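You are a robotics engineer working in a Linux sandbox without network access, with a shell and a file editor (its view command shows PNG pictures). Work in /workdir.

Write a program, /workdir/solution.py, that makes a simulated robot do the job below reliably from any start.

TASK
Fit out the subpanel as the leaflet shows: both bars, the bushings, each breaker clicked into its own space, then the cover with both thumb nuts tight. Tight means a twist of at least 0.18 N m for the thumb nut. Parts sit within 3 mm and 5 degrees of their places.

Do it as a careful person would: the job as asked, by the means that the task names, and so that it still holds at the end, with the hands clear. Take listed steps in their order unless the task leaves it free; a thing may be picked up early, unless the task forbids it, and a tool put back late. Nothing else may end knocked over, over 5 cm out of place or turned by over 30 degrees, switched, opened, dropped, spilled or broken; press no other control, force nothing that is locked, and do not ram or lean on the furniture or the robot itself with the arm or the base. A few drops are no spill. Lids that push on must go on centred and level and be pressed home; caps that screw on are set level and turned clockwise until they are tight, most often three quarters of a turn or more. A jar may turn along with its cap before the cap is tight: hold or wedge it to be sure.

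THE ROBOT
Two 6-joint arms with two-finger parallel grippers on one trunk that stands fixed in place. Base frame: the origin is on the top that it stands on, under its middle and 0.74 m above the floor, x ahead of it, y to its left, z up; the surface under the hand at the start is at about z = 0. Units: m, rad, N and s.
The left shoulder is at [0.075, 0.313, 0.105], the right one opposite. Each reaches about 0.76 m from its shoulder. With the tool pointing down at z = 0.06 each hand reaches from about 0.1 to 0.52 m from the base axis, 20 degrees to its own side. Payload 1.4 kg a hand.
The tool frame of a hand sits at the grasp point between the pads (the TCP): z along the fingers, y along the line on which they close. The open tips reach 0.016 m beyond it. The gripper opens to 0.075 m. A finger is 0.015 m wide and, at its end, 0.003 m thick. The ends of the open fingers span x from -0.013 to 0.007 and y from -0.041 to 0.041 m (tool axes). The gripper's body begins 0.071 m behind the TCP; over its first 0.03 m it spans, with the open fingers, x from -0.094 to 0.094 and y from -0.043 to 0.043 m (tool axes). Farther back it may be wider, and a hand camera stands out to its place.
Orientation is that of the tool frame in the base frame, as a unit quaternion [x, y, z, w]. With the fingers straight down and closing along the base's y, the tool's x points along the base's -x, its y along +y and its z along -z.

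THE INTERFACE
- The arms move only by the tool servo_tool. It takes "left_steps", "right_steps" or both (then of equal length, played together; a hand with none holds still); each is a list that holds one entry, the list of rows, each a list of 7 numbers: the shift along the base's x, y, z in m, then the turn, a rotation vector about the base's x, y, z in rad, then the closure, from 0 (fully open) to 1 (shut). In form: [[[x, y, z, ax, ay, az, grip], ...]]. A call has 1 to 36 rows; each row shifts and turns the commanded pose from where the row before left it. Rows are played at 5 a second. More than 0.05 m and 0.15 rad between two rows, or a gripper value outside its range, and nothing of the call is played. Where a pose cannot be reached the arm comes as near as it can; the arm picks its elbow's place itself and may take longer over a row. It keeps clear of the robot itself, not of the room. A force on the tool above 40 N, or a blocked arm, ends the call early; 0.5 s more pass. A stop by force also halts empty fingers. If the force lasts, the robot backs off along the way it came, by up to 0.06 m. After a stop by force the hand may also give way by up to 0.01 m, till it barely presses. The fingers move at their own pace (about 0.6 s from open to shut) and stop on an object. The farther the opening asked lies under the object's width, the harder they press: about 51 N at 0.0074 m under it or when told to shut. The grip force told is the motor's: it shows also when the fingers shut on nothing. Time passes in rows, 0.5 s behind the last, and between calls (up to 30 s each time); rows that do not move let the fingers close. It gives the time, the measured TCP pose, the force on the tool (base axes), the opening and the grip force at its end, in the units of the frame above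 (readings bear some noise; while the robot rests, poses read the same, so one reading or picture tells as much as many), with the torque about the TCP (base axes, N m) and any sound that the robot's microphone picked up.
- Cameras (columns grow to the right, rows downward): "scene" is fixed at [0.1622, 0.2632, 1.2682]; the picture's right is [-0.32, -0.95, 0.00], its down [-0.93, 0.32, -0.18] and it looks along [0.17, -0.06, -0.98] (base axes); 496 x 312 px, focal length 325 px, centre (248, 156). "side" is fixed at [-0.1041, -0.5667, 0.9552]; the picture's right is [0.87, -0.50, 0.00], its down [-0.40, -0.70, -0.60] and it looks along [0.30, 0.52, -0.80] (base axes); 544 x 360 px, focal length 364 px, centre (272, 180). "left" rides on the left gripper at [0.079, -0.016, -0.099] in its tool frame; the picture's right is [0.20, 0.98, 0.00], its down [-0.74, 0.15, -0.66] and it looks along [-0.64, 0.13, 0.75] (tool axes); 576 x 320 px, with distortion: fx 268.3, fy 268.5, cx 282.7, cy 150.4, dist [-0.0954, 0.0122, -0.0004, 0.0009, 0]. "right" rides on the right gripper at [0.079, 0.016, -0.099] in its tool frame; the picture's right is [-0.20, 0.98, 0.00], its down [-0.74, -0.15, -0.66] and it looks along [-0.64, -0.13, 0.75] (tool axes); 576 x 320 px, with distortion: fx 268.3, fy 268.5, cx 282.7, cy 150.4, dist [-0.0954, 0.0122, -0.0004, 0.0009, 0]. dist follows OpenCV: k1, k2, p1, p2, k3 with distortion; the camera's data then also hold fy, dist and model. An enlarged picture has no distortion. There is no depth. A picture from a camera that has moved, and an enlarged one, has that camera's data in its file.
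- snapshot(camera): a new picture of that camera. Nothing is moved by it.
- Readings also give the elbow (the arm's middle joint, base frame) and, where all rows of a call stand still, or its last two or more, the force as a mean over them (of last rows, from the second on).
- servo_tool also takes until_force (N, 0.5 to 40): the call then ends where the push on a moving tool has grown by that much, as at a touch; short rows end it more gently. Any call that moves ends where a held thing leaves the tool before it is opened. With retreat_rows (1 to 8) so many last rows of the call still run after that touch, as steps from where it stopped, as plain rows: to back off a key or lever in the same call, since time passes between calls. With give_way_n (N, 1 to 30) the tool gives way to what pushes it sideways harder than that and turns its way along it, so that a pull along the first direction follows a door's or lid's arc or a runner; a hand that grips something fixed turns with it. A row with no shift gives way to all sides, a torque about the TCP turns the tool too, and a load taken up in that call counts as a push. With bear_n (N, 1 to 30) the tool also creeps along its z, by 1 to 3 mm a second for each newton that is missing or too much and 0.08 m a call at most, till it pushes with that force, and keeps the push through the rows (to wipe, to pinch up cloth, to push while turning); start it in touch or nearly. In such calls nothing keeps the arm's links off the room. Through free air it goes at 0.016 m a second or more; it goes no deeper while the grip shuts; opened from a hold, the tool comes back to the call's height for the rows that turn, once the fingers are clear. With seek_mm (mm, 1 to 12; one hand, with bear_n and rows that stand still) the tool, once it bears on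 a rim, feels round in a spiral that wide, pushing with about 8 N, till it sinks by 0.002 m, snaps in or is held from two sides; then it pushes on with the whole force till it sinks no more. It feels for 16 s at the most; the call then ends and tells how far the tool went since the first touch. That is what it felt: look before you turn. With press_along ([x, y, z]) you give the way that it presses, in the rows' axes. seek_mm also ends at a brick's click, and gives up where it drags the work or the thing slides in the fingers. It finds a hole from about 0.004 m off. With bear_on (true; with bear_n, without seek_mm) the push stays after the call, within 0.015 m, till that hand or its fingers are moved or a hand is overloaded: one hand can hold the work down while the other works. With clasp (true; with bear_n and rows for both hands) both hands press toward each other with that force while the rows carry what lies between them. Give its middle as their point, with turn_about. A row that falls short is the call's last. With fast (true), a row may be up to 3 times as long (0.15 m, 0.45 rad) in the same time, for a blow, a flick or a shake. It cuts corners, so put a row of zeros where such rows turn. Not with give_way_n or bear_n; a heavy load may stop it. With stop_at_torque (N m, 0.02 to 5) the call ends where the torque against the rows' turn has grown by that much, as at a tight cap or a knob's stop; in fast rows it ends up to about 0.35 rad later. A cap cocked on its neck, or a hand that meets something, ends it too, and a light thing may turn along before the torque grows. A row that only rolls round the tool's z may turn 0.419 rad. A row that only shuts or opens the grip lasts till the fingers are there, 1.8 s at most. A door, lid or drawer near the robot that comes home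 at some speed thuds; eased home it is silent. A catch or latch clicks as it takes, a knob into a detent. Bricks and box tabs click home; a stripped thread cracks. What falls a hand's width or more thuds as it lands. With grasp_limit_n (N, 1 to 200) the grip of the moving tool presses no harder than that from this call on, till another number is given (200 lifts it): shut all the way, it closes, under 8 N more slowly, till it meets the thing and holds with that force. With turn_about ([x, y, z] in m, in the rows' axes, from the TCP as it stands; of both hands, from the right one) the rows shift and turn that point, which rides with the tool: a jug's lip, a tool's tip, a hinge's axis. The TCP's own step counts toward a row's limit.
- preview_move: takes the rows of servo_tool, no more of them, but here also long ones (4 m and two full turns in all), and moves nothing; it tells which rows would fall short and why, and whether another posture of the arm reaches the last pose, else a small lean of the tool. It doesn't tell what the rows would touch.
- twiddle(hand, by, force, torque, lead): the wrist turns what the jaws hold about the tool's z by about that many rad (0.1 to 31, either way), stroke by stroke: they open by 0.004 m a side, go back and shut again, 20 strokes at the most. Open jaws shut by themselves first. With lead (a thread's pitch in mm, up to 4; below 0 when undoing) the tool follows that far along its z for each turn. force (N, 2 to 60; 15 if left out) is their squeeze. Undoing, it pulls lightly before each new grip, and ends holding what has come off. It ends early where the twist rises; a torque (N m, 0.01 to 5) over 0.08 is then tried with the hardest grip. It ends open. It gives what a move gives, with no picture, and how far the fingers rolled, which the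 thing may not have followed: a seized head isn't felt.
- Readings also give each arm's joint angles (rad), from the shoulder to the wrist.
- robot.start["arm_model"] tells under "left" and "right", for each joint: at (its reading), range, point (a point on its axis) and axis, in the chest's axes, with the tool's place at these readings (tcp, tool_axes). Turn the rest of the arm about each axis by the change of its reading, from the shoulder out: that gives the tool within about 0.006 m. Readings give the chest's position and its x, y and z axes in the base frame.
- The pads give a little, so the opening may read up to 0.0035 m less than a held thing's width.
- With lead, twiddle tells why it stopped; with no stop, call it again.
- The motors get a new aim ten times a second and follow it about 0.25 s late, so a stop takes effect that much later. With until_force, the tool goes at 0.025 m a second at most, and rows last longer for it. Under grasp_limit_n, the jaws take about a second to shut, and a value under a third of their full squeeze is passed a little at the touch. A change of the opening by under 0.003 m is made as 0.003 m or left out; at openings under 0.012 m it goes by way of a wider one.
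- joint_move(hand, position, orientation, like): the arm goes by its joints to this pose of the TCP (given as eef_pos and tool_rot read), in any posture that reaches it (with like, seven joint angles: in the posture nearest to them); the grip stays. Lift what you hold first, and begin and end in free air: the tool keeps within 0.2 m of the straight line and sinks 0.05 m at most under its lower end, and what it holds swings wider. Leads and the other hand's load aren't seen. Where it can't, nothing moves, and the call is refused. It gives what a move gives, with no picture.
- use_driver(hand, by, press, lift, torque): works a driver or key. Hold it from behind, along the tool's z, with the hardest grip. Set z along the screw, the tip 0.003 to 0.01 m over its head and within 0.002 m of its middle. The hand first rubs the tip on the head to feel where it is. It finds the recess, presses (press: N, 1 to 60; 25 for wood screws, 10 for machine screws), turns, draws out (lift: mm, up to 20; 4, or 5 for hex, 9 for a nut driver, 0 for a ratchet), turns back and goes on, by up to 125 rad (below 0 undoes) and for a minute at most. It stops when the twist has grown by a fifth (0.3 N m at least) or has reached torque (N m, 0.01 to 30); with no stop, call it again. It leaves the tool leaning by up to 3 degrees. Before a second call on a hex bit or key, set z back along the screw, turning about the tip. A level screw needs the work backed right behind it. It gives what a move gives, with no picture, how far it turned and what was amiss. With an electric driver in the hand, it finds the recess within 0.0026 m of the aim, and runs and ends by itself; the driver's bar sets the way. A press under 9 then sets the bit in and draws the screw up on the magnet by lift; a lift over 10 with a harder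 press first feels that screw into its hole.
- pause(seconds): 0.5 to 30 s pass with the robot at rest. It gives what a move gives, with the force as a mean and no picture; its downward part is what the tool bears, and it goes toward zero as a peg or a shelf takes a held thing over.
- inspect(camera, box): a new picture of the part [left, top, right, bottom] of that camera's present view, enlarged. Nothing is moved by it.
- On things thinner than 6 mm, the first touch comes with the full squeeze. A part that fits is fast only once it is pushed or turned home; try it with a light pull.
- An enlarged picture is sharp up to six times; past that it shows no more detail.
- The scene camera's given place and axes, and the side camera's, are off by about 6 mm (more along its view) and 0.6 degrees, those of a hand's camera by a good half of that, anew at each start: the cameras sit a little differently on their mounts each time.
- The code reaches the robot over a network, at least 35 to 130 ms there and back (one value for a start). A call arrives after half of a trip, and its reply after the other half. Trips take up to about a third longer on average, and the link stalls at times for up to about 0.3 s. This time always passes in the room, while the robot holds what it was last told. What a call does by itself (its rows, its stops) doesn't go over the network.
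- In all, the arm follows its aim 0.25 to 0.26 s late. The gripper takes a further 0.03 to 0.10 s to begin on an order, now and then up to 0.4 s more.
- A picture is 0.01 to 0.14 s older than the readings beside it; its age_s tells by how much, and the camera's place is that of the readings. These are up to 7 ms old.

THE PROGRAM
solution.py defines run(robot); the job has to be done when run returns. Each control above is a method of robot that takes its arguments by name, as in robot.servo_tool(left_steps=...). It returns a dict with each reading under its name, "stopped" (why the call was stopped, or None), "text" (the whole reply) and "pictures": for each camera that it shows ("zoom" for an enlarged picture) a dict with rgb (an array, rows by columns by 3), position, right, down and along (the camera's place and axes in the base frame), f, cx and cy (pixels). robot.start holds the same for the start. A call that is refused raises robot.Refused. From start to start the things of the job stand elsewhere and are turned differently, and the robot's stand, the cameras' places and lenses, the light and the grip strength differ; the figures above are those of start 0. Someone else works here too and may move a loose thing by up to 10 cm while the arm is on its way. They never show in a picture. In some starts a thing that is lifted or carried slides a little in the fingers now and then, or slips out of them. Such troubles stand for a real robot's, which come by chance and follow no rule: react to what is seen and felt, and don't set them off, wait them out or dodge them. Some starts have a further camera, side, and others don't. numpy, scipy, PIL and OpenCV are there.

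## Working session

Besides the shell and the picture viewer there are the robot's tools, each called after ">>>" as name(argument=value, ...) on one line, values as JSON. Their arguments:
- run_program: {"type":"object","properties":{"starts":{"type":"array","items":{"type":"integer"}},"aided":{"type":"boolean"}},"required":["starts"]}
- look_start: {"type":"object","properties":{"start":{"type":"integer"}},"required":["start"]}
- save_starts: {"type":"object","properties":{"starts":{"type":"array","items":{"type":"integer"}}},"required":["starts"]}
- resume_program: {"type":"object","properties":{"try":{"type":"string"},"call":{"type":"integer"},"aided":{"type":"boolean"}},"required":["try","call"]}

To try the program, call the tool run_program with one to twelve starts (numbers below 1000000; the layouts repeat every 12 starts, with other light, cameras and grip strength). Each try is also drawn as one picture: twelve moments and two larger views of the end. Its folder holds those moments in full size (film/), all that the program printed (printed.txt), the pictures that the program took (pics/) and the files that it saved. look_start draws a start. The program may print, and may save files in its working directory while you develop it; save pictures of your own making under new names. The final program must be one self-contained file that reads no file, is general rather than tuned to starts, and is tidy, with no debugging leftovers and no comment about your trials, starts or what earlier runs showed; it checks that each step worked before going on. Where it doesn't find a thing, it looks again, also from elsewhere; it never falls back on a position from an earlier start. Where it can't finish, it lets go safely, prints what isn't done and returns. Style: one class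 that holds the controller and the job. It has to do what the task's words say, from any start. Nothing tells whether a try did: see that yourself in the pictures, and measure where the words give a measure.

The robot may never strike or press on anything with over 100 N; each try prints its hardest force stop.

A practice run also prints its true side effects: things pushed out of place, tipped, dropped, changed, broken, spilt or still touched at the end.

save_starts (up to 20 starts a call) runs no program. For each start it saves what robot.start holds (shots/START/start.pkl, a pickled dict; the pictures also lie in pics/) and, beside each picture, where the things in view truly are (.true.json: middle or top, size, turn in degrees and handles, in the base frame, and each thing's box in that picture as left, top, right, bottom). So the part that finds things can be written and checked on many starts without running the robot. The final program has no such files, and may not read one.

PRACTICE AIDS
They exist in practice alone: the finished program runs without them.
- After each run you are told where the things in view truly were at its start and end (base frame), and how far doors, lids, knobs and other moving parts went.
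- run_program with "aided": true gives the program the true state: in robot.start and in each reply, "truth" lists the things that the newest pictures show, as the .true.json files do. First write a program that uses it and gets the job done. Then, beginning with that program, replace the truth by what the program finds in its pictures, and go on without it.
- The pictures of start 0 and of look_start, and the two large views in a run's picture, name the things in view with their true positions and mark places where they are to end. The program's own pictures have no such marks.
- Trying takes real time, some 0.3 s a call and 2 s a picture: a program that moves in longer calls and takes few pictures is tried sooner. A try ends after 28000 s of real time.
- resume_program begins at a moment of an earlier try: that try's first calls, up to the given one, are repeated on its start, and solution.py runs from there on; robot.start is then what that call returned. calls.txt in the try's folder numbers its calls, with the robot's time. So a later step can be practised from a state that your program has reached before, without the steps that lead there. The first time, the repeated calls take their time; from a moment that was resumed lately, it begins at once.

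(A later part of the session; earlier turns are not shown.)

```bash
cd /workdir; ls; ls src dev; wc -l src/*; cat src/a_base.py src/b_shapes.py
```

```text
dev
mont.py
pics
runs
shots
solution.py
src
start0
v
dev:
__pycache__
cal1.py
cal2.py
core.py
dl.py
ed.py
harness.py
kin0.py
lag.py
lib0.py
mbox.py
mbox2.py
mbox3.py
mfing.py
mk.py
mparts.py
ortho.py
ov.py
t_col.py
t_find.py
t_plan.py
t_plan2.py
vis0.py
x1.py
x2.py
x3.py
x4.py
x5.py
x6.py
x_collect.py

src:
__pycache__
a_base.py
b_shapes.py
c_view.py
d_find.py
e_body.py
f_sense.py
g_move.py
h_job.py
      0 src/__pycache__
    163 src/a_base.py
    200 src/b_shapes.py
    166 src/c_view.py
    236 src/d_find.py
    233 src/e_body.py
    231 src/f_sense.py
    272 src/g_move.py
    313 src/h_job.py
   1814 total
"""Fit out a subpanel with two arms: bars, bushings, breakers, cover and thumb nuts."""
from types import SimpleNamespace as NS

import cv2
import numpy as np
from scipy.optimize import least_squares
from scipy.spatial.transform import Rotation

cv2.setNumThreads(1)
inv, norm, rad = np.linalg.inv, np.linalg.norm, np.radians
MM = 0.001
HANDS = ("left", "right")
UP = np.array([0.0, 0.0, 1.0])


# ---------------------------------------------------------------- rigid motions

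def rot(vector):
    return cv2.Rodrigues(np.asarray(vector, float))[0]


def rotvec(T):
    return Rotation.from_matrix(T[..., :3, :3]).as_rotvec()


def pose(p=(0, 0, 0), R=None):
    T = np.eye(4)
    T[:3, 3] = p
    if R is not None:
        T[:3, :3] = R
    return T


def turn(axis, angle):
    """Rotation about x, y or z (0, 1, 2) as 4 x 4; the angle may be an array."""
    angle = np.asarray(angle, float)
    T = np.zeros(angle.shape + (4, 4))
    i, j = (axis + 1) % 3, (axis + 2) % 3
    T[..., axis, axis] = T[..., 3, 3] = 1
    T[..., i, i] = T[..., j, j] = np.cos(angle)
    T[..., j, i] = np.sin(angle)
    T[..., i, j] = -T[..., j, i]
    return T


def rx(degrees):
    return turn(0, rad(degrees))


def ry(degrees):
    return turn(1, rad(degrees))


def rz(degrees):
    return turn(2, rad(degrees))


def mm(x=0, y=0, z=0):
    return pose(np.array([x, y, z]) * MM)


def twist(x):
    return pose(x[:3], rot(x[3:6]))


def untwist(T):
    return np.r_[T[:3, 3], rotvec(T)]


def apply(T, points):
    return points @ np.swapaxes(T[..., :3, :3], -1, -2) + (T[:3, 3] if T.ndim == 2 else T[..., None, :3, 3])


def shifted(T, shift):
    T = T.copy()
    T[..., :3, 3] += shift
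    return T


def distance(A, B):
    """Shift (m) and turn (degrees) between two poses."""
    return norm(A[:3, 3] - B[:3, 3]), np.degrees(norm(rotvec(inv(A) @ B)))


def between(A, B, share):
    return pose(A[:3, 3] + share * (B[:3, 3] - A[:3, 3]), rot(share * rotvec(B @ inv(A))) @ A[:3, :3])


def spread(*sizes):
    """A covariance of poses from three shifts (mm) and three turns (degrees)."""
    return np.diag(np.array(sizes) * np.repeat([MM, rad(1)], 3)) ** 2


# ---------------------------------------------------------------- the arm

SHOULDER_OUT, SHOULDER_UP = 0.02, 0.105
UPPER_ARM, FOREARM, FOREARM_BEND, WRIST_LINK = 0.264, 0.25224, 0.2402, 0.074
WRIST_TO_TCP = np.array([0.044, 0.0, 0.1663])
JOINT_LOW = np.array([-2.58, -1.536, 0.035, -1.536, -1.536, -2.059])
JOINT_HIGH = np.array([2.58, 2.059, 3.054, 1.536, 1.536, 2.059])
DOWN, RAISED = ry(180), (-0.2, 1.5, 1.3)


def links(base, q):
    """Frames of the six links for joint angles q (..., 6); the last one is the tool."""
    q = np.asarray(q, float)
    steps = ((2, q[..., 0], (base[0], base[1], 0)),
             (1, q[..., 1], (SHOULDER_OUT, 0, SHOULDER_UP)),
             (1, q[..., 2] - FOREARM_BEND, (0, 0, UPPER_ARM)),
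             (1, q[..., 3] + FOREARM_BEND, (0, 0, FOREARM)),
             (0, q[..., 4], (0, 0, WRIST_LINK)),
             (2, q[..., 5], (0, 0, 0)))
    frames, T = [], np.eye(4)
    for axis, angle, offset in steps:
        T = T @ pose(offset) @ turn(axis, angle)
        frames.append(T)
    return frames + [T @ pose(WRIST_TO_TCP)]


def forward(base, q):
    return links(base, q)[-1]


def inverse(base, T, offsets=0):
    """Joint angles for tool poses T, and how far (rad) they stay from the limits."""
    R = T[..., :3, :3]
    wrist = T[..., :3, 3] - R @ WRIST_TO_TCP
    x, y = wrist[..., 0] - base[0], wrist[..., 1] - base[1]
    q1 = np.arctan2(y, x)
    c, s = np.cos(q1), np.sin(q1)
    across = c[..., None] * R[..., 1, :] - s[..., None] * R[..., 0, :]
    pitch = np.arctan2(c * R[..., 0, 2] + s * R[..., 1, 2], R[..., 2, 2]) % (2 * np.pi)
    out = np.hypot(x, y) - SHOULDER_OUT - WRIST_LINK * np.sin(pitch)
    up = wrist[..., 2] - SHOULDER_UP - WRIST_LINK * np.cos(pitch)
    cosine = (out ** 2 + up ** 2 - UPPER_ARM ** 2 - FOREARM ** 2) / (2 * UPPER_ARM * FOREARM)
    elbow = np.arccos(np.clip(cosine, -1, 1))
    q2 = np.arctan2(out, up) - np.arctan2(FOREARM * np.sin(elbow), UPPER_ARM + FOREARM * np.cos(elbow))
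    q3 = elbow + FOREARM_BEND
    q = np.stack([q1, q2, q3, pitch - q2 - q3, -np.arcsin(np.clip(across[..., 2], -1, 1)),
                  np.arctan2(across[..., 0], across[..., 1])], -1)
    margin = np.minimum(q - offsets - JOINT_LOW, JOINT_HIGH - q + offsets).min(-1)
    return q, np.minimum(margin, (0.97 - cosine) * 2)


# What is learnt about an arm: its joints' offsets and give, the camera's seat, the error that is left, the load.
OFFSETS, GIVE, MOUNT, LOCAL, LOAD = slice(0, 6), slice(6, 10), slice(10, 16), slice(16, 22), 22
LOCAL_SPREAD = spread(0.6, 0.6, 0.6, 0.25, 0.25, 0.25)
ARM_GUESS = np.r_[np.zeros(6), rad([0.11, 0.3, 0.8, 0.4]), np.zeros(13)]
ARM_DOUBT = np.diag(np.r_[rad([1.6] * 6 + [0.08, 0.12, 0.3, 0.2]) ** 2, np.diag(spread(2.5, 2.5, 2.5, 0.3, 0.3, 0.3)),
                          np.diag(LOCAL_SPREAD), 0])


def bend(base, q, learnt):
    """How far (rad) the joints truly stand from their readings."""
    frames = links(base, q)
    at = [T[:3, 3] for T in frames]
    masses = [(1, (at[1] + at[2]) / 2, 1.2), (2, (at[2] + at[3]) / 2, 1.0), (3, at[4], 0.5),
              (4, at[5] + 0.066 * frames[5][:3, 2], 0.9), (4, at[6], learnt[LOAD])]
    torques = []
    for joint, axis in ((1, 1), (2, 1), (3, 1), (4, 0)):
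        x, y, _ = sum(mass * (centre - at[joint]) for link, centre, mass in masses if link >= joint)
        torques.append(9.8 * (x * frames[joint][1, axis] - y * frames[joint][0, axis]))
    return learnt[OFFSETS] + np.r_[0, learnt[GIVE] * torques, 0]


# ---------------------------------------------------------------- shapes (sizes in mm)

def prism(outline, low, high, axis=2):
    """Corners (m) of a convex outline drawn out along an axis."""
    outline = np.array(outline, float)
    ends = [np.c_[outline, np.full(len(outline), h)] for h in (low, high)]
    return np.roll(np.vstack(ends), axis + 1, 1) * MM


def block(x0, x1, y0, y1, z0, z1):
    return prism([(x0, y0), (x1, y0), (x1, y1), (x0, y1)], z0, z1)


def ring(x, y, radius, corners=12):
    a = np.arange(corners) * 2 * np.pi / corners
    return np.c_[x + radius * np.cos(a), y + radius * np.sin(a)]


def faces(solid):
    """Outward normals of a prism's sides, then of its two ends."""
    k = len(solid) // 2
    sides = np.cross(np.roll(solid[:k], -1, 0) - solid[:k], solid[k:] - solid[:k])
    sides *= np.sign(((solid[:k] - solid.mean(0)) * sides).sum(1))[:, None]
    along = solid[k] - solid[0]
    normals = np.vstack([sides, along, -along])
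    return normals / norm(normals, axis=1)[:, None]


def planes(solid):
    k, normals = len(solid) // 2, faces(solid)
    return np.c_[normals, -(normals * solid[list(range(k)) + [k, 0]]).sum(1)]


def inside(hulls, points):
    return np.any([(points @ p[:, :3].T + p[:, 3]).max(1) < 0 for p in hulls], 0)


def shape(solids, marks=(), step=2.0, patch=4.0, mirror=False):
    """Points on the edges and faces of coloured prisms. Of a mark, only the far end shows.

    The upright faces of a mirror-like thing take on the table's colour, so they count for less.
    """
    hulls = [planes(s) for s, _ in solids]
    edges, spots = [], []
    for index, (solid, colour) in enumerate(list(solids) + list(marks)):
        k, N, flat = len(solid) // 2, faces(solid), index >= len(solids)
        for i in range(k):
            j = (i + 1) % k
            lines = [(k + i, k + j, N[k] if flat else N[i], N[k])]
            if not flat:
                lines += [(i, j, N[i], N[k + 1]), (i, k + i, N[i], N[(i - 1) % k])]
            for a, b, n1, n2 in lines:
                along = solid[b] - solid[a]
                count = max(1, round(norm(along) / (step * MM)))
                edges += [np.r_[solid[a] + along * t, along / norm(along), n1, n2, flat]
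                          for t in (np.arange(count) + 0.5) / count]
        if colour and not flat:
            hull = planes(solid)
            for plane, corner in zip(hull, solid[list(range(k)) + [k, 0]]):
                on = solid[np.abs(solid @ plane[:3] + plane[3]) < 1e-6]
                u = (on[1] - on[0]) / norm(on[1] - on[0])
                axes = np.array([u, np.cross(plane[:3], u)])
                low, high = ((on - corner) @ axes.T).min(0), ((on - corner) @ axes.T).max(0)
                counts = np.maximum(1, np.round((high - low) / (patch * MM))).astype(int)
                grid = np.stack(np.meshgrid(*[(np.arange(n) + 0.5) / n for n in counts]), -1).reshape(-1, 2)
                points = corner + (low + grid * (high - low)) @ axes
                points = points[inside([hull], points - 1e-5 * plane[:3]) & ~inside(hulls, points + 1e-4 * plane[:3])]
                tint = np.full(len(points), COLOURS.index(colour))
                for mark, other in marks:
                    if other and faces(mark)[-2] @ plane[:3] > 0.9:
                        tint[inside([planes(mark)], points - 1e-4 * plane[:3])] = COLOURS.index(other)
                area = np.prod((high - low) / counts) * (0.1 if mirror and abs(plane[2]) < 0.5 else 1)
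                spots += [np.r_[p, plane[:3], area, t] for p, t in zip(points, tint)]
    E, S = np.array(edges), np.array(spots)
    P, N1, N2, flat = E[:, :3], E[:, 6:9], E[:, 9:12], E[:, 12] > 0
    one, two, both = (inside(hulls, P + 1e-4 * d) for d in (N1 - N2, N2 - N1, N1 + N2))
    E = E[flat | ~(one | two | both) | ((one ^ two) & both)]
    corners = np.vstack([s for s, _ in solids])
    if mirror:
        E = E[(E[:, 2] > 14 * MM) | (np.arange(len(E)) % 3 == 0)]
    return NS(solids=[s for s, _ in solids], hulls=hulls, corners=corners,
              centre=(corners.min(0) + corners.max(0)) / 2,
              edge=E[:, :3], along=E[:, 3:6], side1=E[:, 6:9], side2=E[:, 9:12],
              rounded=((E[:, 6:9] * E[:, 9:12]).sum(1) > 0.8) & (E[:, 12] == 0),
              spot=S[:, :3], facing=S[:, 3:6], area=S[:, 6], tint=S[:, 7].astype(int))


COLOURS = ["wood", "dark", "grey", "white", "red", "orange", "yellow", "blue", "brass", "brown", "any"]
PITCH, RAIL_X, RAIL_TOP, RIM = 25.4, 26.0, 12.0, 62.0
BAR_X, BAR_Y, BAR_SEAT = -51.0, 58.0, 26.0
WALL_X, NOTCHES, NOTCH_SEAT = -93.5, (70.0, 0.0, -70.0), 36.0
POST_X, POST_Y, POST_TOP = -35.0, 126.0, 76.0


def box_shape():
    steel = [block(-95, 95, -145, 145, 0, 3), block(92, 95, -145, 145, 3, RIM), block(-95, -92, -145, 145, 3, 40)]
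    cuts = [-145, -82, -58, -12, 12, 58, 82, 145]
    steel += [block(-95, -92, cuts[i], cuts[i + 1], 40, RIM) for i in (0, 2, 4, 6)]
    dark, small = [block(RAIL_X - 44, RAIL_X + 44, -109, 109, 3, RAIL_TOP)], []
    for s in (-1, 1):
        steel.append(block(-92, 92, s * 142, s * 145, 3, RIM))
        lip = [(RAIL_TOP, 37.5), (18, 37.5), (22, 40.5), (22, 44), (RAIL_TOP, 44)]
        dark.append(prism([(z, RAIL_X + s * x) for z, x in lip], -109, 109, 1))
        small.append(block(BAR_X - 7.8, BAR_X + 7.8, s * BAR_Y - 45.8, s * BAR_Y + 45.8, 3, BAR_SEAT))
        small += [prism(ring(BAR_X, s * BAR_Y + y, 2.8), BAR_SEAT, 36) for y in (-32, 32)]
        small += [prism(ring(POST_X, s * POST_Y, 6.5, 16), 3, 61), prism(ring(POST_X, s * POST_Y, 3), 61, POST_TOP)]
    for y in (np.arange(8) - 3.5) * PITCH:
        small += [block(40, 56, y - 0.9, y + 0.9, RAIL_TOP, 23), block(-4, 8, y - 0.9, y + 0.9, RAIL_TOP, 22)]
    return shape([(s, "any") for s in steel] + [(s, "dark") for s in dark] + [(s, None) for s in small],
                 step=3.0, patch=12.0)


def breaker_shape(colour, poles):
    half = poles * PITCH / 2 - 0.4
    solids = [(block(-37, 37, -half, half, 13, 46), "dark"), (block(-20, 20, 0.1 - half, half - 0.1, 46, 60), colour)]
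    middles = (np.arange(poles) - (poles - 1) / 2) * PITCH
    for y in middles:
        solids.append((block(2.7, 10.7, y - 6, y + 6, 60, 69), "dark"))
    for s in (-1, 1):
        foot = [(3.1 + middles[-1], 0), (half - 2, 0), (half, 3), (half, 13), (1.5 + middles[-1], 13), (1.5 + middles[-1], 4)]
        solids.append((prism([(s * y, z) for y, z in foot], -37, 37, 0), "dark"))
    if poles > 1:
        solids.append((block(-37, 37, -11, 11, 0, 13), "dark"))
    return shape(solids, [(prism(ring(-28.5, y, 3.5, 6), 46, 48), None) for y in middles])


def bushing_shape():
    solids = [(block(-11.5, 11.5, -2, 2, 6.5, 26), "red")]
    solids += [(prism([(s * 3.7, 0), (s * 8, 0), (s * 8, 26), (s * 2, 26), (s * 2, 4)], -16, 16, 0), "red") for s in (-1, 1)]
    return shape(solids, [(prism(ring(14, 0, 6.1, 16), 0, s * 8, 1), "dark") for s in (-1, 1)], step=1.5, patch=3.0)


def bar_shape(colour):
    screws = [(prism(ring(x, 0, 2.9, 8), 15, 17.6), None) for x in range(-20, 21, 10)]
    holes = [(prism(ring(x, 0, 3.6), 0, 15), "dark") for x in (-32, 32)]
    return shape([(block(-45, 45, -7, 7, 0, 15), colour)] + screws, holes, step=1.5, patch=3.5, mirror=colour == "grey")


def nut_shape():
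    return shape([(prism(ring(0, 0, 12.5, 32), 0, 15), "grey")], [(prism(ring(0, 0, 3.2, 16), 0, 15), "dark")],
                 patch=2.5, mirror=True)


def cover_shape():
    sheet = [block(-97, 4.5, -147, 147, 0, 2), block(47.6, 97, -147, 147, 0, 2),
             block(4.5, 47.6, 103.7, 147, 0, 2), block(4.5, 47.6, -147, -103.7, 0, 2), block(-14, -6, -30, 30, 2, 22)]
    marks = [(prism(ring(POST_X, s * POST_Y, 4), 0, 2), None) for s in (-1, 1)]
    marks += [(block(-78.6, -44.7, -55, 55, 0, 2), "white"), (block(-63.7, -44.7, -55, 55, 0, 2), "red")]
    return shape([(s, "grey") for s in sheet], marks, step=3.0, patch=9.0)


def leaflet_shape():
    return shape([(prism([(1, -96), (264, 42), (263, 44), (0, -94)], -210, 210, 1), "any")], step=8.0, patch=22.0)


def carton_shape():
    return shape([(block(-45, 45, -65, 65, 0, 70), "brown")], step=4.0, patch=12.0)


def resting(s, turned):
    """The pose of a shape that lies on the table, turned so, with its middle over the origin."""
    corners = apply(turned, s.corners)
    return shifted(turned, -np.r_[apply(turned, s.centre)[:2], corners[:, 2].min()])


def settled(k, T):
    """The nearest pose in which a thing lies flat on the table."""
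    rest = max(k.rests, key=lambda r: r[2, :3] @ T[2, :3])
    R = T[:3, :3] @ rest[:3, :3].T
    return shifted(turn(2, np.arctan2(R[1, 0] - R[0, 1], R[0, 0] + R[1, 1])) @ rest, apply(T, k.shape.centre) * [1, 1, 0])


def kind(name, s, key, size, rests=(), usual=(0,), symmetry=360, cap=None):
    """A sort of thing: its shape, main colour and rough size (mm), and the ways it can lie."""
    def yaws(rest, step):
        if name in ("box", "leaflet"):
            return range(-42, 43, step)
        return range(0, symmetry if rest == 0 else 360 if cap or name == "bushing" else 180, step)
    rests = [resting(s, turned) for turned in (np.eye(4), *rests)]
    if name == "cover":
        rests = [shifted(rests[0], 10 * MM * UP)]
    return NS(name=name, family=name.split()[-1], shape=s, key=key, size=size * MM, symmetry=symmetry, cap=cap,
              rests=rests, usual=usual, yaws=yaws)


KINDS = {k.name: k for k in [
    kind("box", box_shape(), "dark", 200),
    kind("cover", cover_shape(), "grey", 200),
    kind("leaflet", leaflet_shape(), "white", 260),
    kind("carton", carton_shape(), "brown", 100, symmetry=180),
    *[kind(colour + " breaker", breaker_shape(colour, poles), "dark", 50, (rx(90), rx(-90), ry(90), ry(-90)), (1, 2), cap=colour)
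      for colour, poles in (("orange", 2), ("yellow", 1), ("blue", 1), ("white", 1))],
    kind("bushing", bushing_shape(), "red", 22, (rx(90), rx(180), ry(90)), symmetry=180),
    kind("ground bar", bar_shape("brass"), "brass", 30, (rx(90), rx(-90), rx(180)), symmetry=180),
    kind("neutral bar", bar_shape("grey"), "grey", 30, (rx(90), rx(-90), rx(180)), symmetry=180),
    kind("nut", nut_shape(), "grey", 22, (rx(90),), symmetry=1)]}
MASS = {"cover": 0.5, "breaker": 0.12, "bar": 0.1}
SLAB = shape([(block(-97, 97, -147, 147, 0, 20), "grey")], step=50, patch=50)wc: src/__pycache__: Is a directory
```

```bash
cd /workdir; cat src/e_body.py src/f_sense.py
```

```text
# ---------------------------------------------------------------- the robot's body

def tube(a, b, radius):
    """Points whose hull is a capsule."""
    ball = np.array([(x, y, z) for x in (-1, 0, 1) for y in (-1, 0, 1) for z in (-1, 0, 1) if x or y or z], float)
    ball *= radius / norm(ball, axis=1)[:, None]
    return np.vstack([a + ball, b + ball])


# One finger, level by level: z, x from, x to, thickness (mm).
FINGER = [(16, -7, 5, 3), (8, -13, 7, 5), (0, -20, 7, 8), (-22, -42, 8, 15), (-37, -62, 9, 23), (-50, -94, 10, 30),
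          (-64, -94, 10, 30)]
PALM = [block(-94, 10, -48, 48, -88, -62), block(-94, -10, -34, 34, -140, -88)]


def finger(side, gap, first=0, last=None):
    """Corners (m, tool frame) of some levels of a finger."""
    return np.array([(x, side * (gap / MM / 2 + y), z) for z, x0, x1, thick in FINGER[first:last]
                     for x in (x0, x1) for y in (0, thick)]) * MM


def lens_side(hand):
    return 1 if hand == "right" else -1


def hand_bodies(hand, gap):
    camera = np.array([0.084, 0.016 * lens_side(hand), -0.107])
    return ([finger(s, gap, i, i + 2) for s in (-1, 1) for i in range(len(FINGER) - 1)] + PALM
            + [tube(camera, camera, 0.024), tube(camera, np.array([-0.01, 0, -0.12]), 0.012)])


def arm_bodies(base, q, hand, gap):
    """Convex bodies of an arm, as points in the base frame."""
    frames = links(base, q)
    at = [T[:3, 3] for T in frames]
    crook = apply(frames[2], np.array([-0.055, 0, 0.045]))
    return ([FOOT.corners + at[0], tube(at[0], at[0] + 0.1 * UP, 0.045), tube(at[1], at[2], 0.045), tube(at[2], crook, 0.052),
             tube(crook, at[3], 0.045), tube(at[3], at[4], 0.052), tube(at[4], apply(frames[5], 0.05 * UP), 0.045)]
            + [apply(frames[6], body) for body in hand_bodies(hand, gap)])


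def along_edges(solid, spacing):
    """Points on the edges of a prism."""
    k = len(solid) // 2
    pairs = [(a + i, a + (i + 1) % k) for a in (0, k) for i in range(k)] + [(i, k + i) for i in range(k)]
    points = np.vstack([np.linspace(solid[a], solid[b], int(norm(solid[a] - solid[b]) / spacing) + 2) for a, b in pairs])
    return np.unique(points.round(5), axis=0)


def finger_points(gap, spacing):
    rails = [finger(side, gap).reshape(-1, 4, 3) for side in (-1, 1)]
    rails = [r[:, k] for r in rails for k in range(4)] + [r[2:, 1::2].mean(1) for r in rails]
    return np.vstack([np.linspace(a, b, int(norm(a - b) / spacing) + 1, endpoint=False)
                      for rail in rails for a, b in zip(rail, rail[1:])])


def hand_outline(hand):
    """Points (tool frame) on the shut hand, how each moves as the hand opens, and the room (m) that each needs."""
    camera = np.array([0.084, 0.016 * lens_side(hand), -0.107])
    balls = [(camera, 0.022), (camera * [0.6, 0.6, 1], 0.012), (np.array([-0.044, 0, -0.125]), 0.034)]
    fingers = finger_points(1e-6, 0.011)
    points = np.vstack([fingers, along_edges(PALM[0], 0.016)] + [tube(c, c, r)[:26:2] for c, r in balls])
    opens = np.sign(points) * [0, 0.5, 0] * (np.arange(len(points)) < len(fingers))[:, None]
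    return points, opens, 0.0005 + 0.04 * norm(points - [0, 0, 0.014], axis=1)


OUTLINES = {hand: hand_outline(hand) for hand in HANDS}


def hand_points(hand, gaps):
    points, opens, needs = OUTLINES[hand]
    return points + np.asarray(gaps)[..., None, None] * opens, needs


def capsules(frames):
    """An arm from its foot to its hand, as ends and radii."""
    at, sideways = [T[..., :3, 3] for T in frames], 0.015 * frames[0][..., :3, 1]
    crook = at[2] + frames[2][..., :3, :3] @ [-0.055, 0, 0.045]
    return [(at[0], at[0] + 0.05 * UP, 0.045), (at[1] - sideways, at[1] + sideways, 0.05), (at[1], at[2], 0.032),
            (at[2], crook, 0.05), (crook, at[3], 0.042), (at[3], at[4], 0.045),
            (at[4], at[5] + 0.05 * frames[5][..., :3, 2], 0.042)]


def from_capsules(points, bodies):
    """Distances of points (..., n, 3) from the nearest of some capsules."""
    out = np.inf
    for a, b, radius in bodies:
        a, b = a[..., None, :], b[..., None, :]
        t = (((points - a) * (b - a)).sum(-1) / ((b - a) ** 2).sum(-1)).clip(0, 1)
        out = np.minimum(out, norm(points - a - t[..., None] * (b - a), axis=-1) - radius)
    return out


def from_solids(solids, hulls, points, most):
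    """Distances of points (n, 3) from the nearest of some convex solids, up to a most for each."""
    out = np.zeros(len(points)) + most
    for solid, hull in zip(solids, hulls):
        i = np.flatnonzero(points[:, 2] < solid[:, 2].max() + out)
        away = norm(np.maximum(np.maximum(solid.min(0) - points[i], points[i] - solid.max(0)), 0), axis=1)
        i, away = i[away < out[i]], away[away < out[i]]
        out[i] = np.minimum(out[i], np.maximum(away, (points[i] @ hull[:, :3].T + hull[:, 3]).max(1)))
    return out


def clearance(obstacles, points, needs, most):
    """For sets of points (sets, n, 3), the least room that is left to shapes at their places."""
    flat, need = points.reshape(-1, 3), np.tile(needs, len(points))
    out = np.full(len(flat), most)
    for s, T, extra in obstacles:
        corners, reach = apply(T, s.corners), out + need + extra
        low, high = corners.min(0), corners.max(0)
        i = np.flatnonzero(flat[:, 2] < high[2] + reach)
        i = i[(np.maximum(low[:2] - flat[i, :2], flat[i, :2] - high[:2]) < reach[i, None]).all(1)]
        if len(i):
            out[i] = from_solids(s.solids, s.hulls, apply(inv(T), flat[i]), reach[i]) - need[i] - extra
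    return out.reshape(points.shape[:2]).min(1)


FOOT = shape([(block(-38, 38, -102, 102, 0, 8), "dark")], step=50, patch=50)
POLE = [(np.array([-0.02, 0, 0]), np.array([-0.02, 0, 0.03]), 0.064), (np.array([-0.02, 0, 0]), np.array([-0.2, 0, 0.6]), 0.04)]
TRUNK = [tube(*capsule) for capsule in POLE]


# ---------------------------------------------------------------- ways to hold things

OPEN, SPARE = 0.075, 10 * MM


def grasps_of(s, axis, width, aim, depth, limits, rolls, towards=2, cost=0.0, steepest=-1):
    """Grasps (tool poses in a thing's frame) that close along one of its axes, rolled about that axis.

    Unrolled, the fingers come down the axis named by towards. Their tips lie some depth beyond the aim and
    within the limits (mm). Grasps rolled no more than steepest also serve to fit the thing into its place.
    """
    closing, found = np.eye(3)[axis], []
    tip, opened = np.array([(-7, 0, 16), (5, 0, 16)]) * MM, finger_points(width * MM + SPARE, 2 * MM)
    for roll in rolls:
        for y in (closing, -closing):
            z = rot(closing * rad(roll)) @ -np.eye(3)[towards]
            G = pose(np.zeros(3), np.c_[np.cross(y, z), y, z])
            G = shifted(G, np.array(aim) * MM - apply(G, np.array([-2.5, 0, 16 - depth]) * MM))
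            low, high = np.array(limits[0]) * MM - apply(G, tip).min(0), np.array(limits[1]) * MM - apply(G, tip).max(0)
            G = shifted(G, np.where(low > high, (low + high) / 2, np.clip(0, low, high)))
            for lift in np.arange(0, 4, 0.5):
                if from_solids(s.solids, s.hulls, apply(mm(z=lift) @ G, opened), 0.01).min() > 3.2 * MM:
                    found.append(NS(G=mm(z=lift) @ G, width=width * MM, opening=width * MM + SPARE, axis=axis, odd=False,
                                    cost=cost + 0.08 * lift, fitting=(roll / 50) ** 2 if abs(roll) <= steepest else np.inf))
                    break
    return found


def ways_to_hold(k):
    s, upright, around = k.shape, range(-60, 61, 10), range(-180, 180, 20)
    half = s.corners[:, 1].max() / MM
    if k.family == "breaker":
        sides = [roll for roll in range(-180, 180, 15) if abs(abs(roll) - 90) <= 45]
        return (grasps_of(s, 0, 40, (0, 0, 55), 6, [(0, 3.5 - half, 49.5), (0, half - 3.5, 70)], range(-120, 121, 6), steepest=18)
                + grasps_of(s, 1, 2 * half, (0, 0, 36), 4, [(-34, 0, 3), (34, 0, 44)], range(-120, 121, 20), cost=0.1)
                + [g for x in (-29, 29) for g in grasps_of(s, 2, 46, (x, 0, 23), 6, [(-36, 3.5 - half, 23), (36, half - 3.5, 23)],
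                                                          sides, towards=0, cost=0.5)])
    if k.family == "bar":
        return (grasps_of(s, 1, 14, (0, 0, 7.5), 5, [(-40, 0, 3), (40, 0, 12)], [*upright, 180], steepest=30)
                + grasps_of(s, 2, 15, (0, 0, 7.5), 4, [(-40, -4, 7.5), (40, 4, 7.5)], around, towards=1, cost=0.3))
    if k.family == "bushing":
        return (grasps_of(s, 1, 16, (0, 0, 13), 7, [(-13, 0, 4), (13, 0, 22)], sorted({*upright, *around}), steepest=40)
                + grasps_of(s, 0, 32, (0, 0, 20), 4, [(0, -5, 14), (0, 5, 23)], range(-180, 180, 5), cost=0.3, steepest=50))
    if k.family == "nut":
        one = grasps_of(s, 1, 25, (0, 0, 7.5), 4, [(-9, 0, 4), (9, 0, 11)], [*upright, 180], steepest=0)
        for g in one:
            g.G[:2, 3] *= np.isinf(g.fitting)
        return [NS(**{**vars(g), "G": rz(yaw) @ g.G}) for yaw in range(0, 180, 30) for g in one]
    return grasps_of(s, 0, 8, (-10, 0, 13), 8, [(-10, -25, 5.5), (-10, 25, 20)], upright, steepest=30)


def grips_of(k):
    """The blocks of a thing that fingers can close on: axis, and least and greatest x, y and z (mm)."""
    half = k.shape.corners[:, 1].max() / MM
    return {"breaker": [(0, (-20, -half, 46), (20, half, 60)), (1, (-37, -half, 0), (37, half, 46)),
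                        (2, (20, -half, 0), (37, half, 46)), (2, (-37, -half, 0), (-20, half, 46)),
                        (2, (-20, -half, 0), (2, half, 60))],
            "bar": [(axis, (-45, -7, 0), (45, 7, 15)) for axis in (1, 2)],
            "bushing": [(axis, (-16, -8, 0), (16, 8, 26)) for axis in range(3)],
            "nut": [(1, (-6, -12.5, 0), (6, 12.5, 15)), (2, (-9, -9, 0), (9, 9, 15))],
            "cover": [(0, (-14, -30, 2), (-6, 30, 22))]}[k.family]


def odd_grasps(k, place, reachable):
    """Grasps that are tilted or skewed to a thing's faces, for one that lies awkwardly."""
    rng, found, count = np.random.default_rng(0), [], 12000
    pad = np.array([(x, 0, z) for z in np.arange(15, -12, -2) for x in np.arange(4, -7 - 0.75 * (16 - z), -2)]) * MM
    for axis, low, high in grips_of(k):
        low, high, normal = np.array(low) * MM, np.array(high) * MM, place[:3, axis]
        if abs(normal[2]) > 0.5:
            continue
        width, thin = high[axis] - low[axis], high[axis] - low[axis] < 0.017
        lean, azimuth = rad(60) * np.sqrt(rng.random(count)), rng.uniform(0, 2 * np.pi, count)
        z = np.c_[np.sin(lean) * np.cos(azimuth), np.sin(lean) * np.sin(azimuth), -np.cos(lean)]
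        spin = turn(2, rng.uniform(0, 2 * np.pi, count) * (k.family == "nut" and axis == 1))
        skew = rng.normal(0, rad(25 if thin else 8), count)
        y = (turn(2, skew) @ place @ spin)[:, :3, axis] * rng.choice([-1, 1], (count, 1))
        y = np.cross(z, np.cross(UP, y))
        y /= norm(y, axis=1)[:, None]
        G = np.tile(np.eye(4), (count, 1, 1))
        G[:, :3, :3] = np.swapaxes((place @ spin)[:, :3, :3], 1, 2) @ np.stack([np.cross(y, z), y, z], -1)
        aim = np.where(np.arange(3) == axis, (low + high) / 2, rng.uniform(low, high, (count, 3)))
        G[:, :3, 3] = aim - G[:, :3, :3] @ [-0.001, 0, 0.016]
        tilt, square = np.abs(np.arcsin(y[:, 2])), np.abs(G[:, axis, 1])
        opening = np.minimum(width / square + 0.02 * np.abs(np.tan(skew)) + 0.015 * np.tan(tilt) + SPARE - 2 * MM, OPEN)
        i = np.flatnonzero((tilt < rad(28)) & (square > 0.68) & (apply(place, aim)[:, 2] < 0.04))
        i = i[reachable(place @ spin[i] @ G[i])][:1200]
        areas = []
        for side in (-1, 1):
            points = apply(G[i], pad) + side * G[i, None, :3, 1] * (width / 2 / square[i])[:, None, None]
            areas.append(4 * np.delete((points > low) & (points < high), axis, -1).all(-1).sum(1))
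        i, area = i[np.min(areas, 0) > 50], np.min(areas, 0)[np.min(areas, 0) > 50]
        fingers = finger_points(1e-6, 3 * MM)
        fingers = fingers[fingers[:, 2] > -0.04]
        fingers = apply(spin[i] @ G[i], fingers + np.sign(fingers) * [0, 0.5, 0] * opening[i, None, None])
        free = (clearance([(k.shape, np.eye(4), 0)], fingers, np.zeros(fingers.shape[1]), 0.01) > 2.2 * MM) \
            & (apply(place, fingers)[..., 2].min(1) > 2 * MM)
        cost = 1 + (tilt[i] / rad(20)) ** 2 + (skew[i] / rad(35 if thin else 15)) ** 2 + 60 / area \
            + 10 * norm(aim[i] - k.shape.centre, axis=1)
        found += [NS(G=spin[j] @ G[j], width=width, opening=opening[j], axis=axis, odd=True, cost=c, fitting=np.inf)
                  for j, c in zip(i[free], cost[free])]
    return found


for each in KINDS.values():
    each.grasps = ways_to_hold(each) if each.name not in ("box", "leaflet", "carton") else []
    skin = np.vstack([each.shape.edge, each.shape.spot])
    each.skin = np.vstack([each.shape.corners[::1 + len(each.shape.corners) // 50], skin[::1 + len(skin) // 110]])


# ---------------------------------------------------------------- the controller and the job

BREAKERS = ["orange", "yellow", "white", "blue", "yellow", "yellow", "white"]
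STOCK = {"box": 1, "leaflet": 1, "cover": 1, "carton": 1, **{c + " breaker": BREAKERS.count(c) for c in BREAKERS},
         "bushing": 3, "ground bar": 1, "neutral bar": 1, "nut": 2}
SEARCHES = [["box"], ["leaflet"], ["cover"], ["carton"], [name for name in STOCK if "breaker" in name],
            ["bushing"], ["ground bar"], ["neutral bar"], ["nut"]]
BYSTANDERS = {"leaflet": 15 * MM, "carton": 8 * MM}
HOVER, CELL = 0.045, 0.004
TABLE_CORNER, TABLE_CELLS = np.array([-0.15, -1.05]), (240, 525)


class Fitter:
    """Holds what is known of the arms, the cameras and the things in one Kalman filter, and does the job.

    A step that goes wrong raises RuntimeError; the job then looks round and tries it anew.
    """

    def __init__(self, robot):
        start = robot.start
        self.robot, self.things, self.box, self.banned = robot, [], None, []
        self.busy = self.snapped = False
        self.x, self.P = np.zeros(0), np.zeros((0, 0))
        self.slats, self.to_slats = np.zeros(TABLE_CELLS, np.uint8), np.ones(TABLE_CELLS)
        self.arms = [NS(name=hand, base=np.add(start["chest position"], start["arm_model"][hand]["point"][0])[:2],
                        slot=self.allot(ARM_GUESS, ARM_DOUBT), q=None, held=None, opening=OPEN) for hand in HANDS]
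        self.scene = NS(name="scene", slot=self.allot(np.zeros(6), spread(5, 5, 10, 0.6, 0.6, 0.6)))
        self.read(start)
        for source in [self.scene, *self.arms]:
            v = view(start["pictures"][source.name])
            source.size, source.f, source.c = np.array(v.blind.shape[::-1]), v.f, v.c
            source.lens = v.T if source is self.scene else inv(source.read) @ v.T

    # ------------------------------------------------------------ what is known

    def allot(self, mean, doubt):
        slot = slice(len(self.x), len(self.x) + len(mean))
        self.x, self.P = np.r_[self.x, mean], np.pad(self.P, (0, len(mean)))
        self.P[slot, slot] = doubt
        return slot

    def fade(self, slot, keep, doubt):
        """Keep only a share of what is known of some numbers, and add doubt."""
        self.x[slot] *= keep
        self.P[slot] *= keep
        self.P[:, slot] *= keep
        self.P[slot, slot] += doubt

    def read(self, reply):
        self.reply = reply
        self.snapped |= "snap" in reply.get("text", "").partition("heard:")[2].split("\n")[0]
        for a in self.arms:
            self.note_pose(a, pose(reply[a.name + "_eef_pos"], Rotation.from_quat(reply[a.name + "_tool_rot"]).as_matrix()))
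            a.gap, a.force = reply[a.name + "_finger_gap"], np.array(reply[a.name + "_wrist_force"])

    def note_pose(self, a, read):
        q = inverse(a.base, read)[0]
        keep = 1 if a.q is None else np.exp(-norm(q - a.q) / 0.8)
        self.fade(slice(a.slot.start + LOCAL.start, a.slot.start + LOCAL.stop), keep, (1 - keep ** 2) * LOCAL_SPREAD)
        a.read, a.q = read, q

    def posture(self, a):
        """The angles at which the joints truly stand."""
        return a.q + bend(a.base, a.q, self.x[a.slot])

    def tool(self, a, learnt=None):
        learnt = self.x[a.slot] if learnt is None else learnt
        return forward(a.base, a.q + bend(a.base, a.q, learnt)) @ twist(learnt[LOCAL])

    def eye(self, source, learnt=None):
        learnt = self.x[source.slot] if learnt is None else learnt
        if source is self.scene:
            return source.lens @ twist(learnt)
        return self.tool(source, learnt) @ source.lens @ twist(learnt[MOUNT])

    def frame(self, parent):
        """A thing's pose is kept in the frame of what bears it: the table (None), the box or an arm."""
        return np.eye(4) if parent is None else self.box.T if parent is self.box else self.tool(parent)

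    def place_of(self, thing):
        return self.frame(thing.parent) @ thing.T

    def hand_over(self, thing, parent, place, doubt):
        """Note that something else bears a thing now; the doubt is in that one's axes."""
        thing.parent, thing.T = parent, inv(self.frame(parent)) @ place
        self.fade(thing.slot, 0, doubt)
        for a in self.arms:
            a.held = thing if parent is a else None if a.held is thing else a.held
            self.x[a.slot][LOAD] = MASS.get(a.held.kind.family, 0.02) if a.held else 0

    def loosen(self, thing, doubt):
        """Allow for a held thing having shifted and turned about the fingers' pads."""
        L = lever(apply(thing.T, thing.kind.shape.centre) - [0, 0, 0.01])
        self.fade(thing.slot, 1, L @ doubt @ L.T)

    def loose(self):
        return [t for t in self.things if t.parent is None and t is not self.box]

    # ------------------------------------------------------------ looking

    def shot(self, source, box):
        return self.robot.inspect(camera=source.name, box=[float(b) for b in box])["pictures"]["zoom"]

    def picture(self, source, around=None):
        """A picture with the robot masked out. A hand's camera can zoom in round some points."""
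        if source is self.scene:
            tiles = [[self.shot(source, np.r_[source.size * (i, j), source.size * (i + 1, j + 1)] / 3)
                      for i in range(3)] for j in range(3)]
            v = view({**tiles[0][0], "rgb": np.vstack([np.hstack([tile["rgb"] for tile in row]) for row in tiles])})
        else:
            low, size = np.zeros(2), source.size
            if around is not None:
                uv = pixels(NS(T=self.eye(source), f=source.f, c=source.c), around).clip(0, size)
                finest = source.f / norm(around.mean(0) - self.eye(source)[:3, 3]) / 3300
                size = size * ((np.ptp(uv, axis=0) + 24) / size).max().clip(min(finest, 1), 1)
                low = ((uv.min(0) + uv.max(0) - size) / 2).clip(0, source.size - size)
            v = view(self.shot(source, np.r_[low, low + size]))
            self.note_pose(source, v.T @ inv(source.lens))
        v.source, v.T, learnt = source, self.eye(source), self.x[source.slot]
        v.rates = np.array([untwist(self.eye(source, learnt + step) @ inv(v.T)) for step in 1e-5 * np.eye(len(learnt))]).T / 1e-5
        bodies = list(TRUNK)
        for a in self.arms:
            parts = arm_bodies(a.base, self.posture(a), a.name, a.gap)
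            bodies += parts[:4] if a is source else parts
        blot(v, bodies)
        if source is not self.scene:
            blot(v, [apply(self.tool(source), body) for body in hand_bodies(source.name, source.gap)[:-2]], int(v.f / 90))
        return v

    def covering(self, v, thing):
        """The shapes and places of the things that may hide part of one in a picture."""
        def outline(t):
            uv = pixels(v, apply(self.place_of(t), t.kind.shape.corners))
            return uv.min(0), uv.max(0)
        low, high = outline(thing)
        return [(t.kind.shape, self.place_of(t)) for t in self.things if t is not thing and not t.lost
                and (outline(t)[0] < high).all() and (outline(t)[1] > low).all()]

    def sensitivity(self, v, thing):
        """How a thing's pose, as a picture shows it, depends on all that the filter holds."""
        centre, H = apply(self.place_of(thing), thing.kind.shape.centre), np.zeros((6, len(self.x)))
        H[:, v.source.slot] = -lever(centre) @ v.rates
        if thing.parent is v.source:
            H[:, v.source.slot][:, np.r_[:MOUNT.start, MOUNT.stop:len(ARM_GUESS)]] = 0
        elif thing.parent is not None and thing.parent is self.box:
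            H[:, self.box.slot] = lever(centre - apply(self.box.T, self.box.kind.shape.centre))
        H[:, thing.slot] = np.kron(np.eye(2), self.frame(thing.parent)[:3, :3])
        return H

    def observe(self, v, thing):
        """Find a thing near where it is expected and learn from it. True if it is there, None if it is out of sight."""
        k, place, H, others = thing.kind, self.place_of(thing), self.sensitivity(v, thing), self.covering(v, thing)
        doubt = H @ self.P @ H.T + spread(*[0.2] * 6)
        found = track(v, k, place, doubt, others)
        found.seen = None if found.count < 25 else found.match > 0.3
        if v.odds is not None and thing.parent is None and thing is not self.box:
            found.verdict = judge(v, k, found.T, others)
            found.seen = True if plausible(found.verdict, -0.4) else False if found.verdict.shown > 0.6 else None
        if found.seen:
            noise = inv(found.info + inv(spread(*[300] * 6)))
            off = (np.eye(6) + noise @ inv(4 * doubt)) @ apart(k.shape, found.T, place)
            noise = noise * (1 + found.count / 150) + spread(*[0.15] * 6)
            found.surprise = off @ np.linalg.solve(doubt + noise, off)
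            gain = self.P @ H.T @ inv((doubt + noise) * max(1, found.surprise / 20))
            self.x += gain @ off
            self.P -= gain @ H @ self.P
            self.P = (self.P + self.P.T) / 2
            for t in self.things:
                t.T = about(apply(t.T, t.kind.shape.centre), self.x[t.slot]) @ t.T
                self.x[t.slot] = 0
            v.T = self.eye(v.source)
        return found

    def check(self, v, first=()):
        """Go over the things that a picture should show well. Those that it doesn't show count as lost."""
        read_colours(v)
        for thing in [self.box] * (self.box is not None) + list(first) + [t for t in self.loose() if t not in first]:
            centre = apply(thing.T, thing.kind.shape.centre)
            large = v.f * thing.kind.size / norm(centre - v.T[:3, 3]) > (12 if v.source is self.scene else 20)
            if large and thing.kind.name not in BYSTANDERS and apply(inv(v.T), centre)[2] > 0.03:
                seen = self.observe(v, thing).seen
                if seen is not None and thing is not self.box:
                    thing.lost = not seen

    def missing(self, name):
        return STOCK[name] - sum(t.kind.name == name and not t.lost for t in self.things)

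    def search(self, v, every_rest=False):
        """Look in a checked picture for the things that are missing."""
        rest = NS(**{**vars(v), "blind": v.blind.copy(), "odds": v.odds.copy(), "strokes": {}})
        for thing in self.things:
            if not thing.lost:
                blot(rest, [apply(self.place_of(thing), solid) for solid in thing.kind.shape.solids],
                     12 if thing.kind.name == "leaflet" else 2)
        for names in SEARCHES:
            names = [name for name in names if self.missing(name) and (v.source is self.scene or name not in BYSTANDERS)]
            rest.T = v.T
            for found in find(rest, [KINDS[n] for n in names], sum(map(self.missing, names)), every_rest) if names else ():
                if self.missing(found.kind.name):
                    self.adopt(v, found)
        if v.source is self.scene:
            self.map_slats(rest)

    def adopt(self, v, found):
        """Take note of a thing that was found on the table."""
        k = found.kind
        lost = sorted((t for t in self.things if t.lost and t.kind is k), key=lambda t: distance(t.T, found.T)[0])
        self.things = [t for t in self.things if t not in lost[:1]]
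        if k.name == "cover":
            place, doubt = found.T, spread(15, 15, 6, 2.5, 2.5, 5)
        else:
            place, doubt = settled(k, found.T), spread(15, 15, 0.1, 0.1, 0.1, 8)
        thing = NS(slot=self.allot(np.zeros(6), doubt), kind=k, T=place, parent=None, lost=False)
        self.things.append(thing)
        if k.name == "box":
            self.box = thing
        if k.name not in BYSTANDERS:
            self.observe(v, thing)

    def map_slats(self, v):
        """Note where the cover's wooden stand lies, or may lie hidden under it."""
        for cover in [t for t in self.loose() if t.kind.name == "cover" and not t.lost and not self.slats.any()]:
            cells = np.stack(np.meshgrid(*map(np.arange, TABLE_CELLS), indexing="ij"), -1) * CELL + TABLE_CORNER
            points = np.dstack([cells, np.full(TABLE_CELLS, 0.008)])
            local = np.abs(apply(inv(cover.T), points))
            brown = lookup(v.odds, COLOURS.index("brown"), pixels(v, points)) > 0.3
            brown = cv2.morphologyEx(brown.astype(np.uint8), cv2.MORPH_OPEN, np.ones((2, 2), np.uint8))
            self.slats = (brown & (norm(local, axis=2) < 0.35) | (local[..., :2] < (0.097, 0.147)).all(-1)).astype(np.uint8)
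            self.to_slats = cv2.distanceTransform(1 - self.slats, cv2.DIST_L2, 5) * CELL
```

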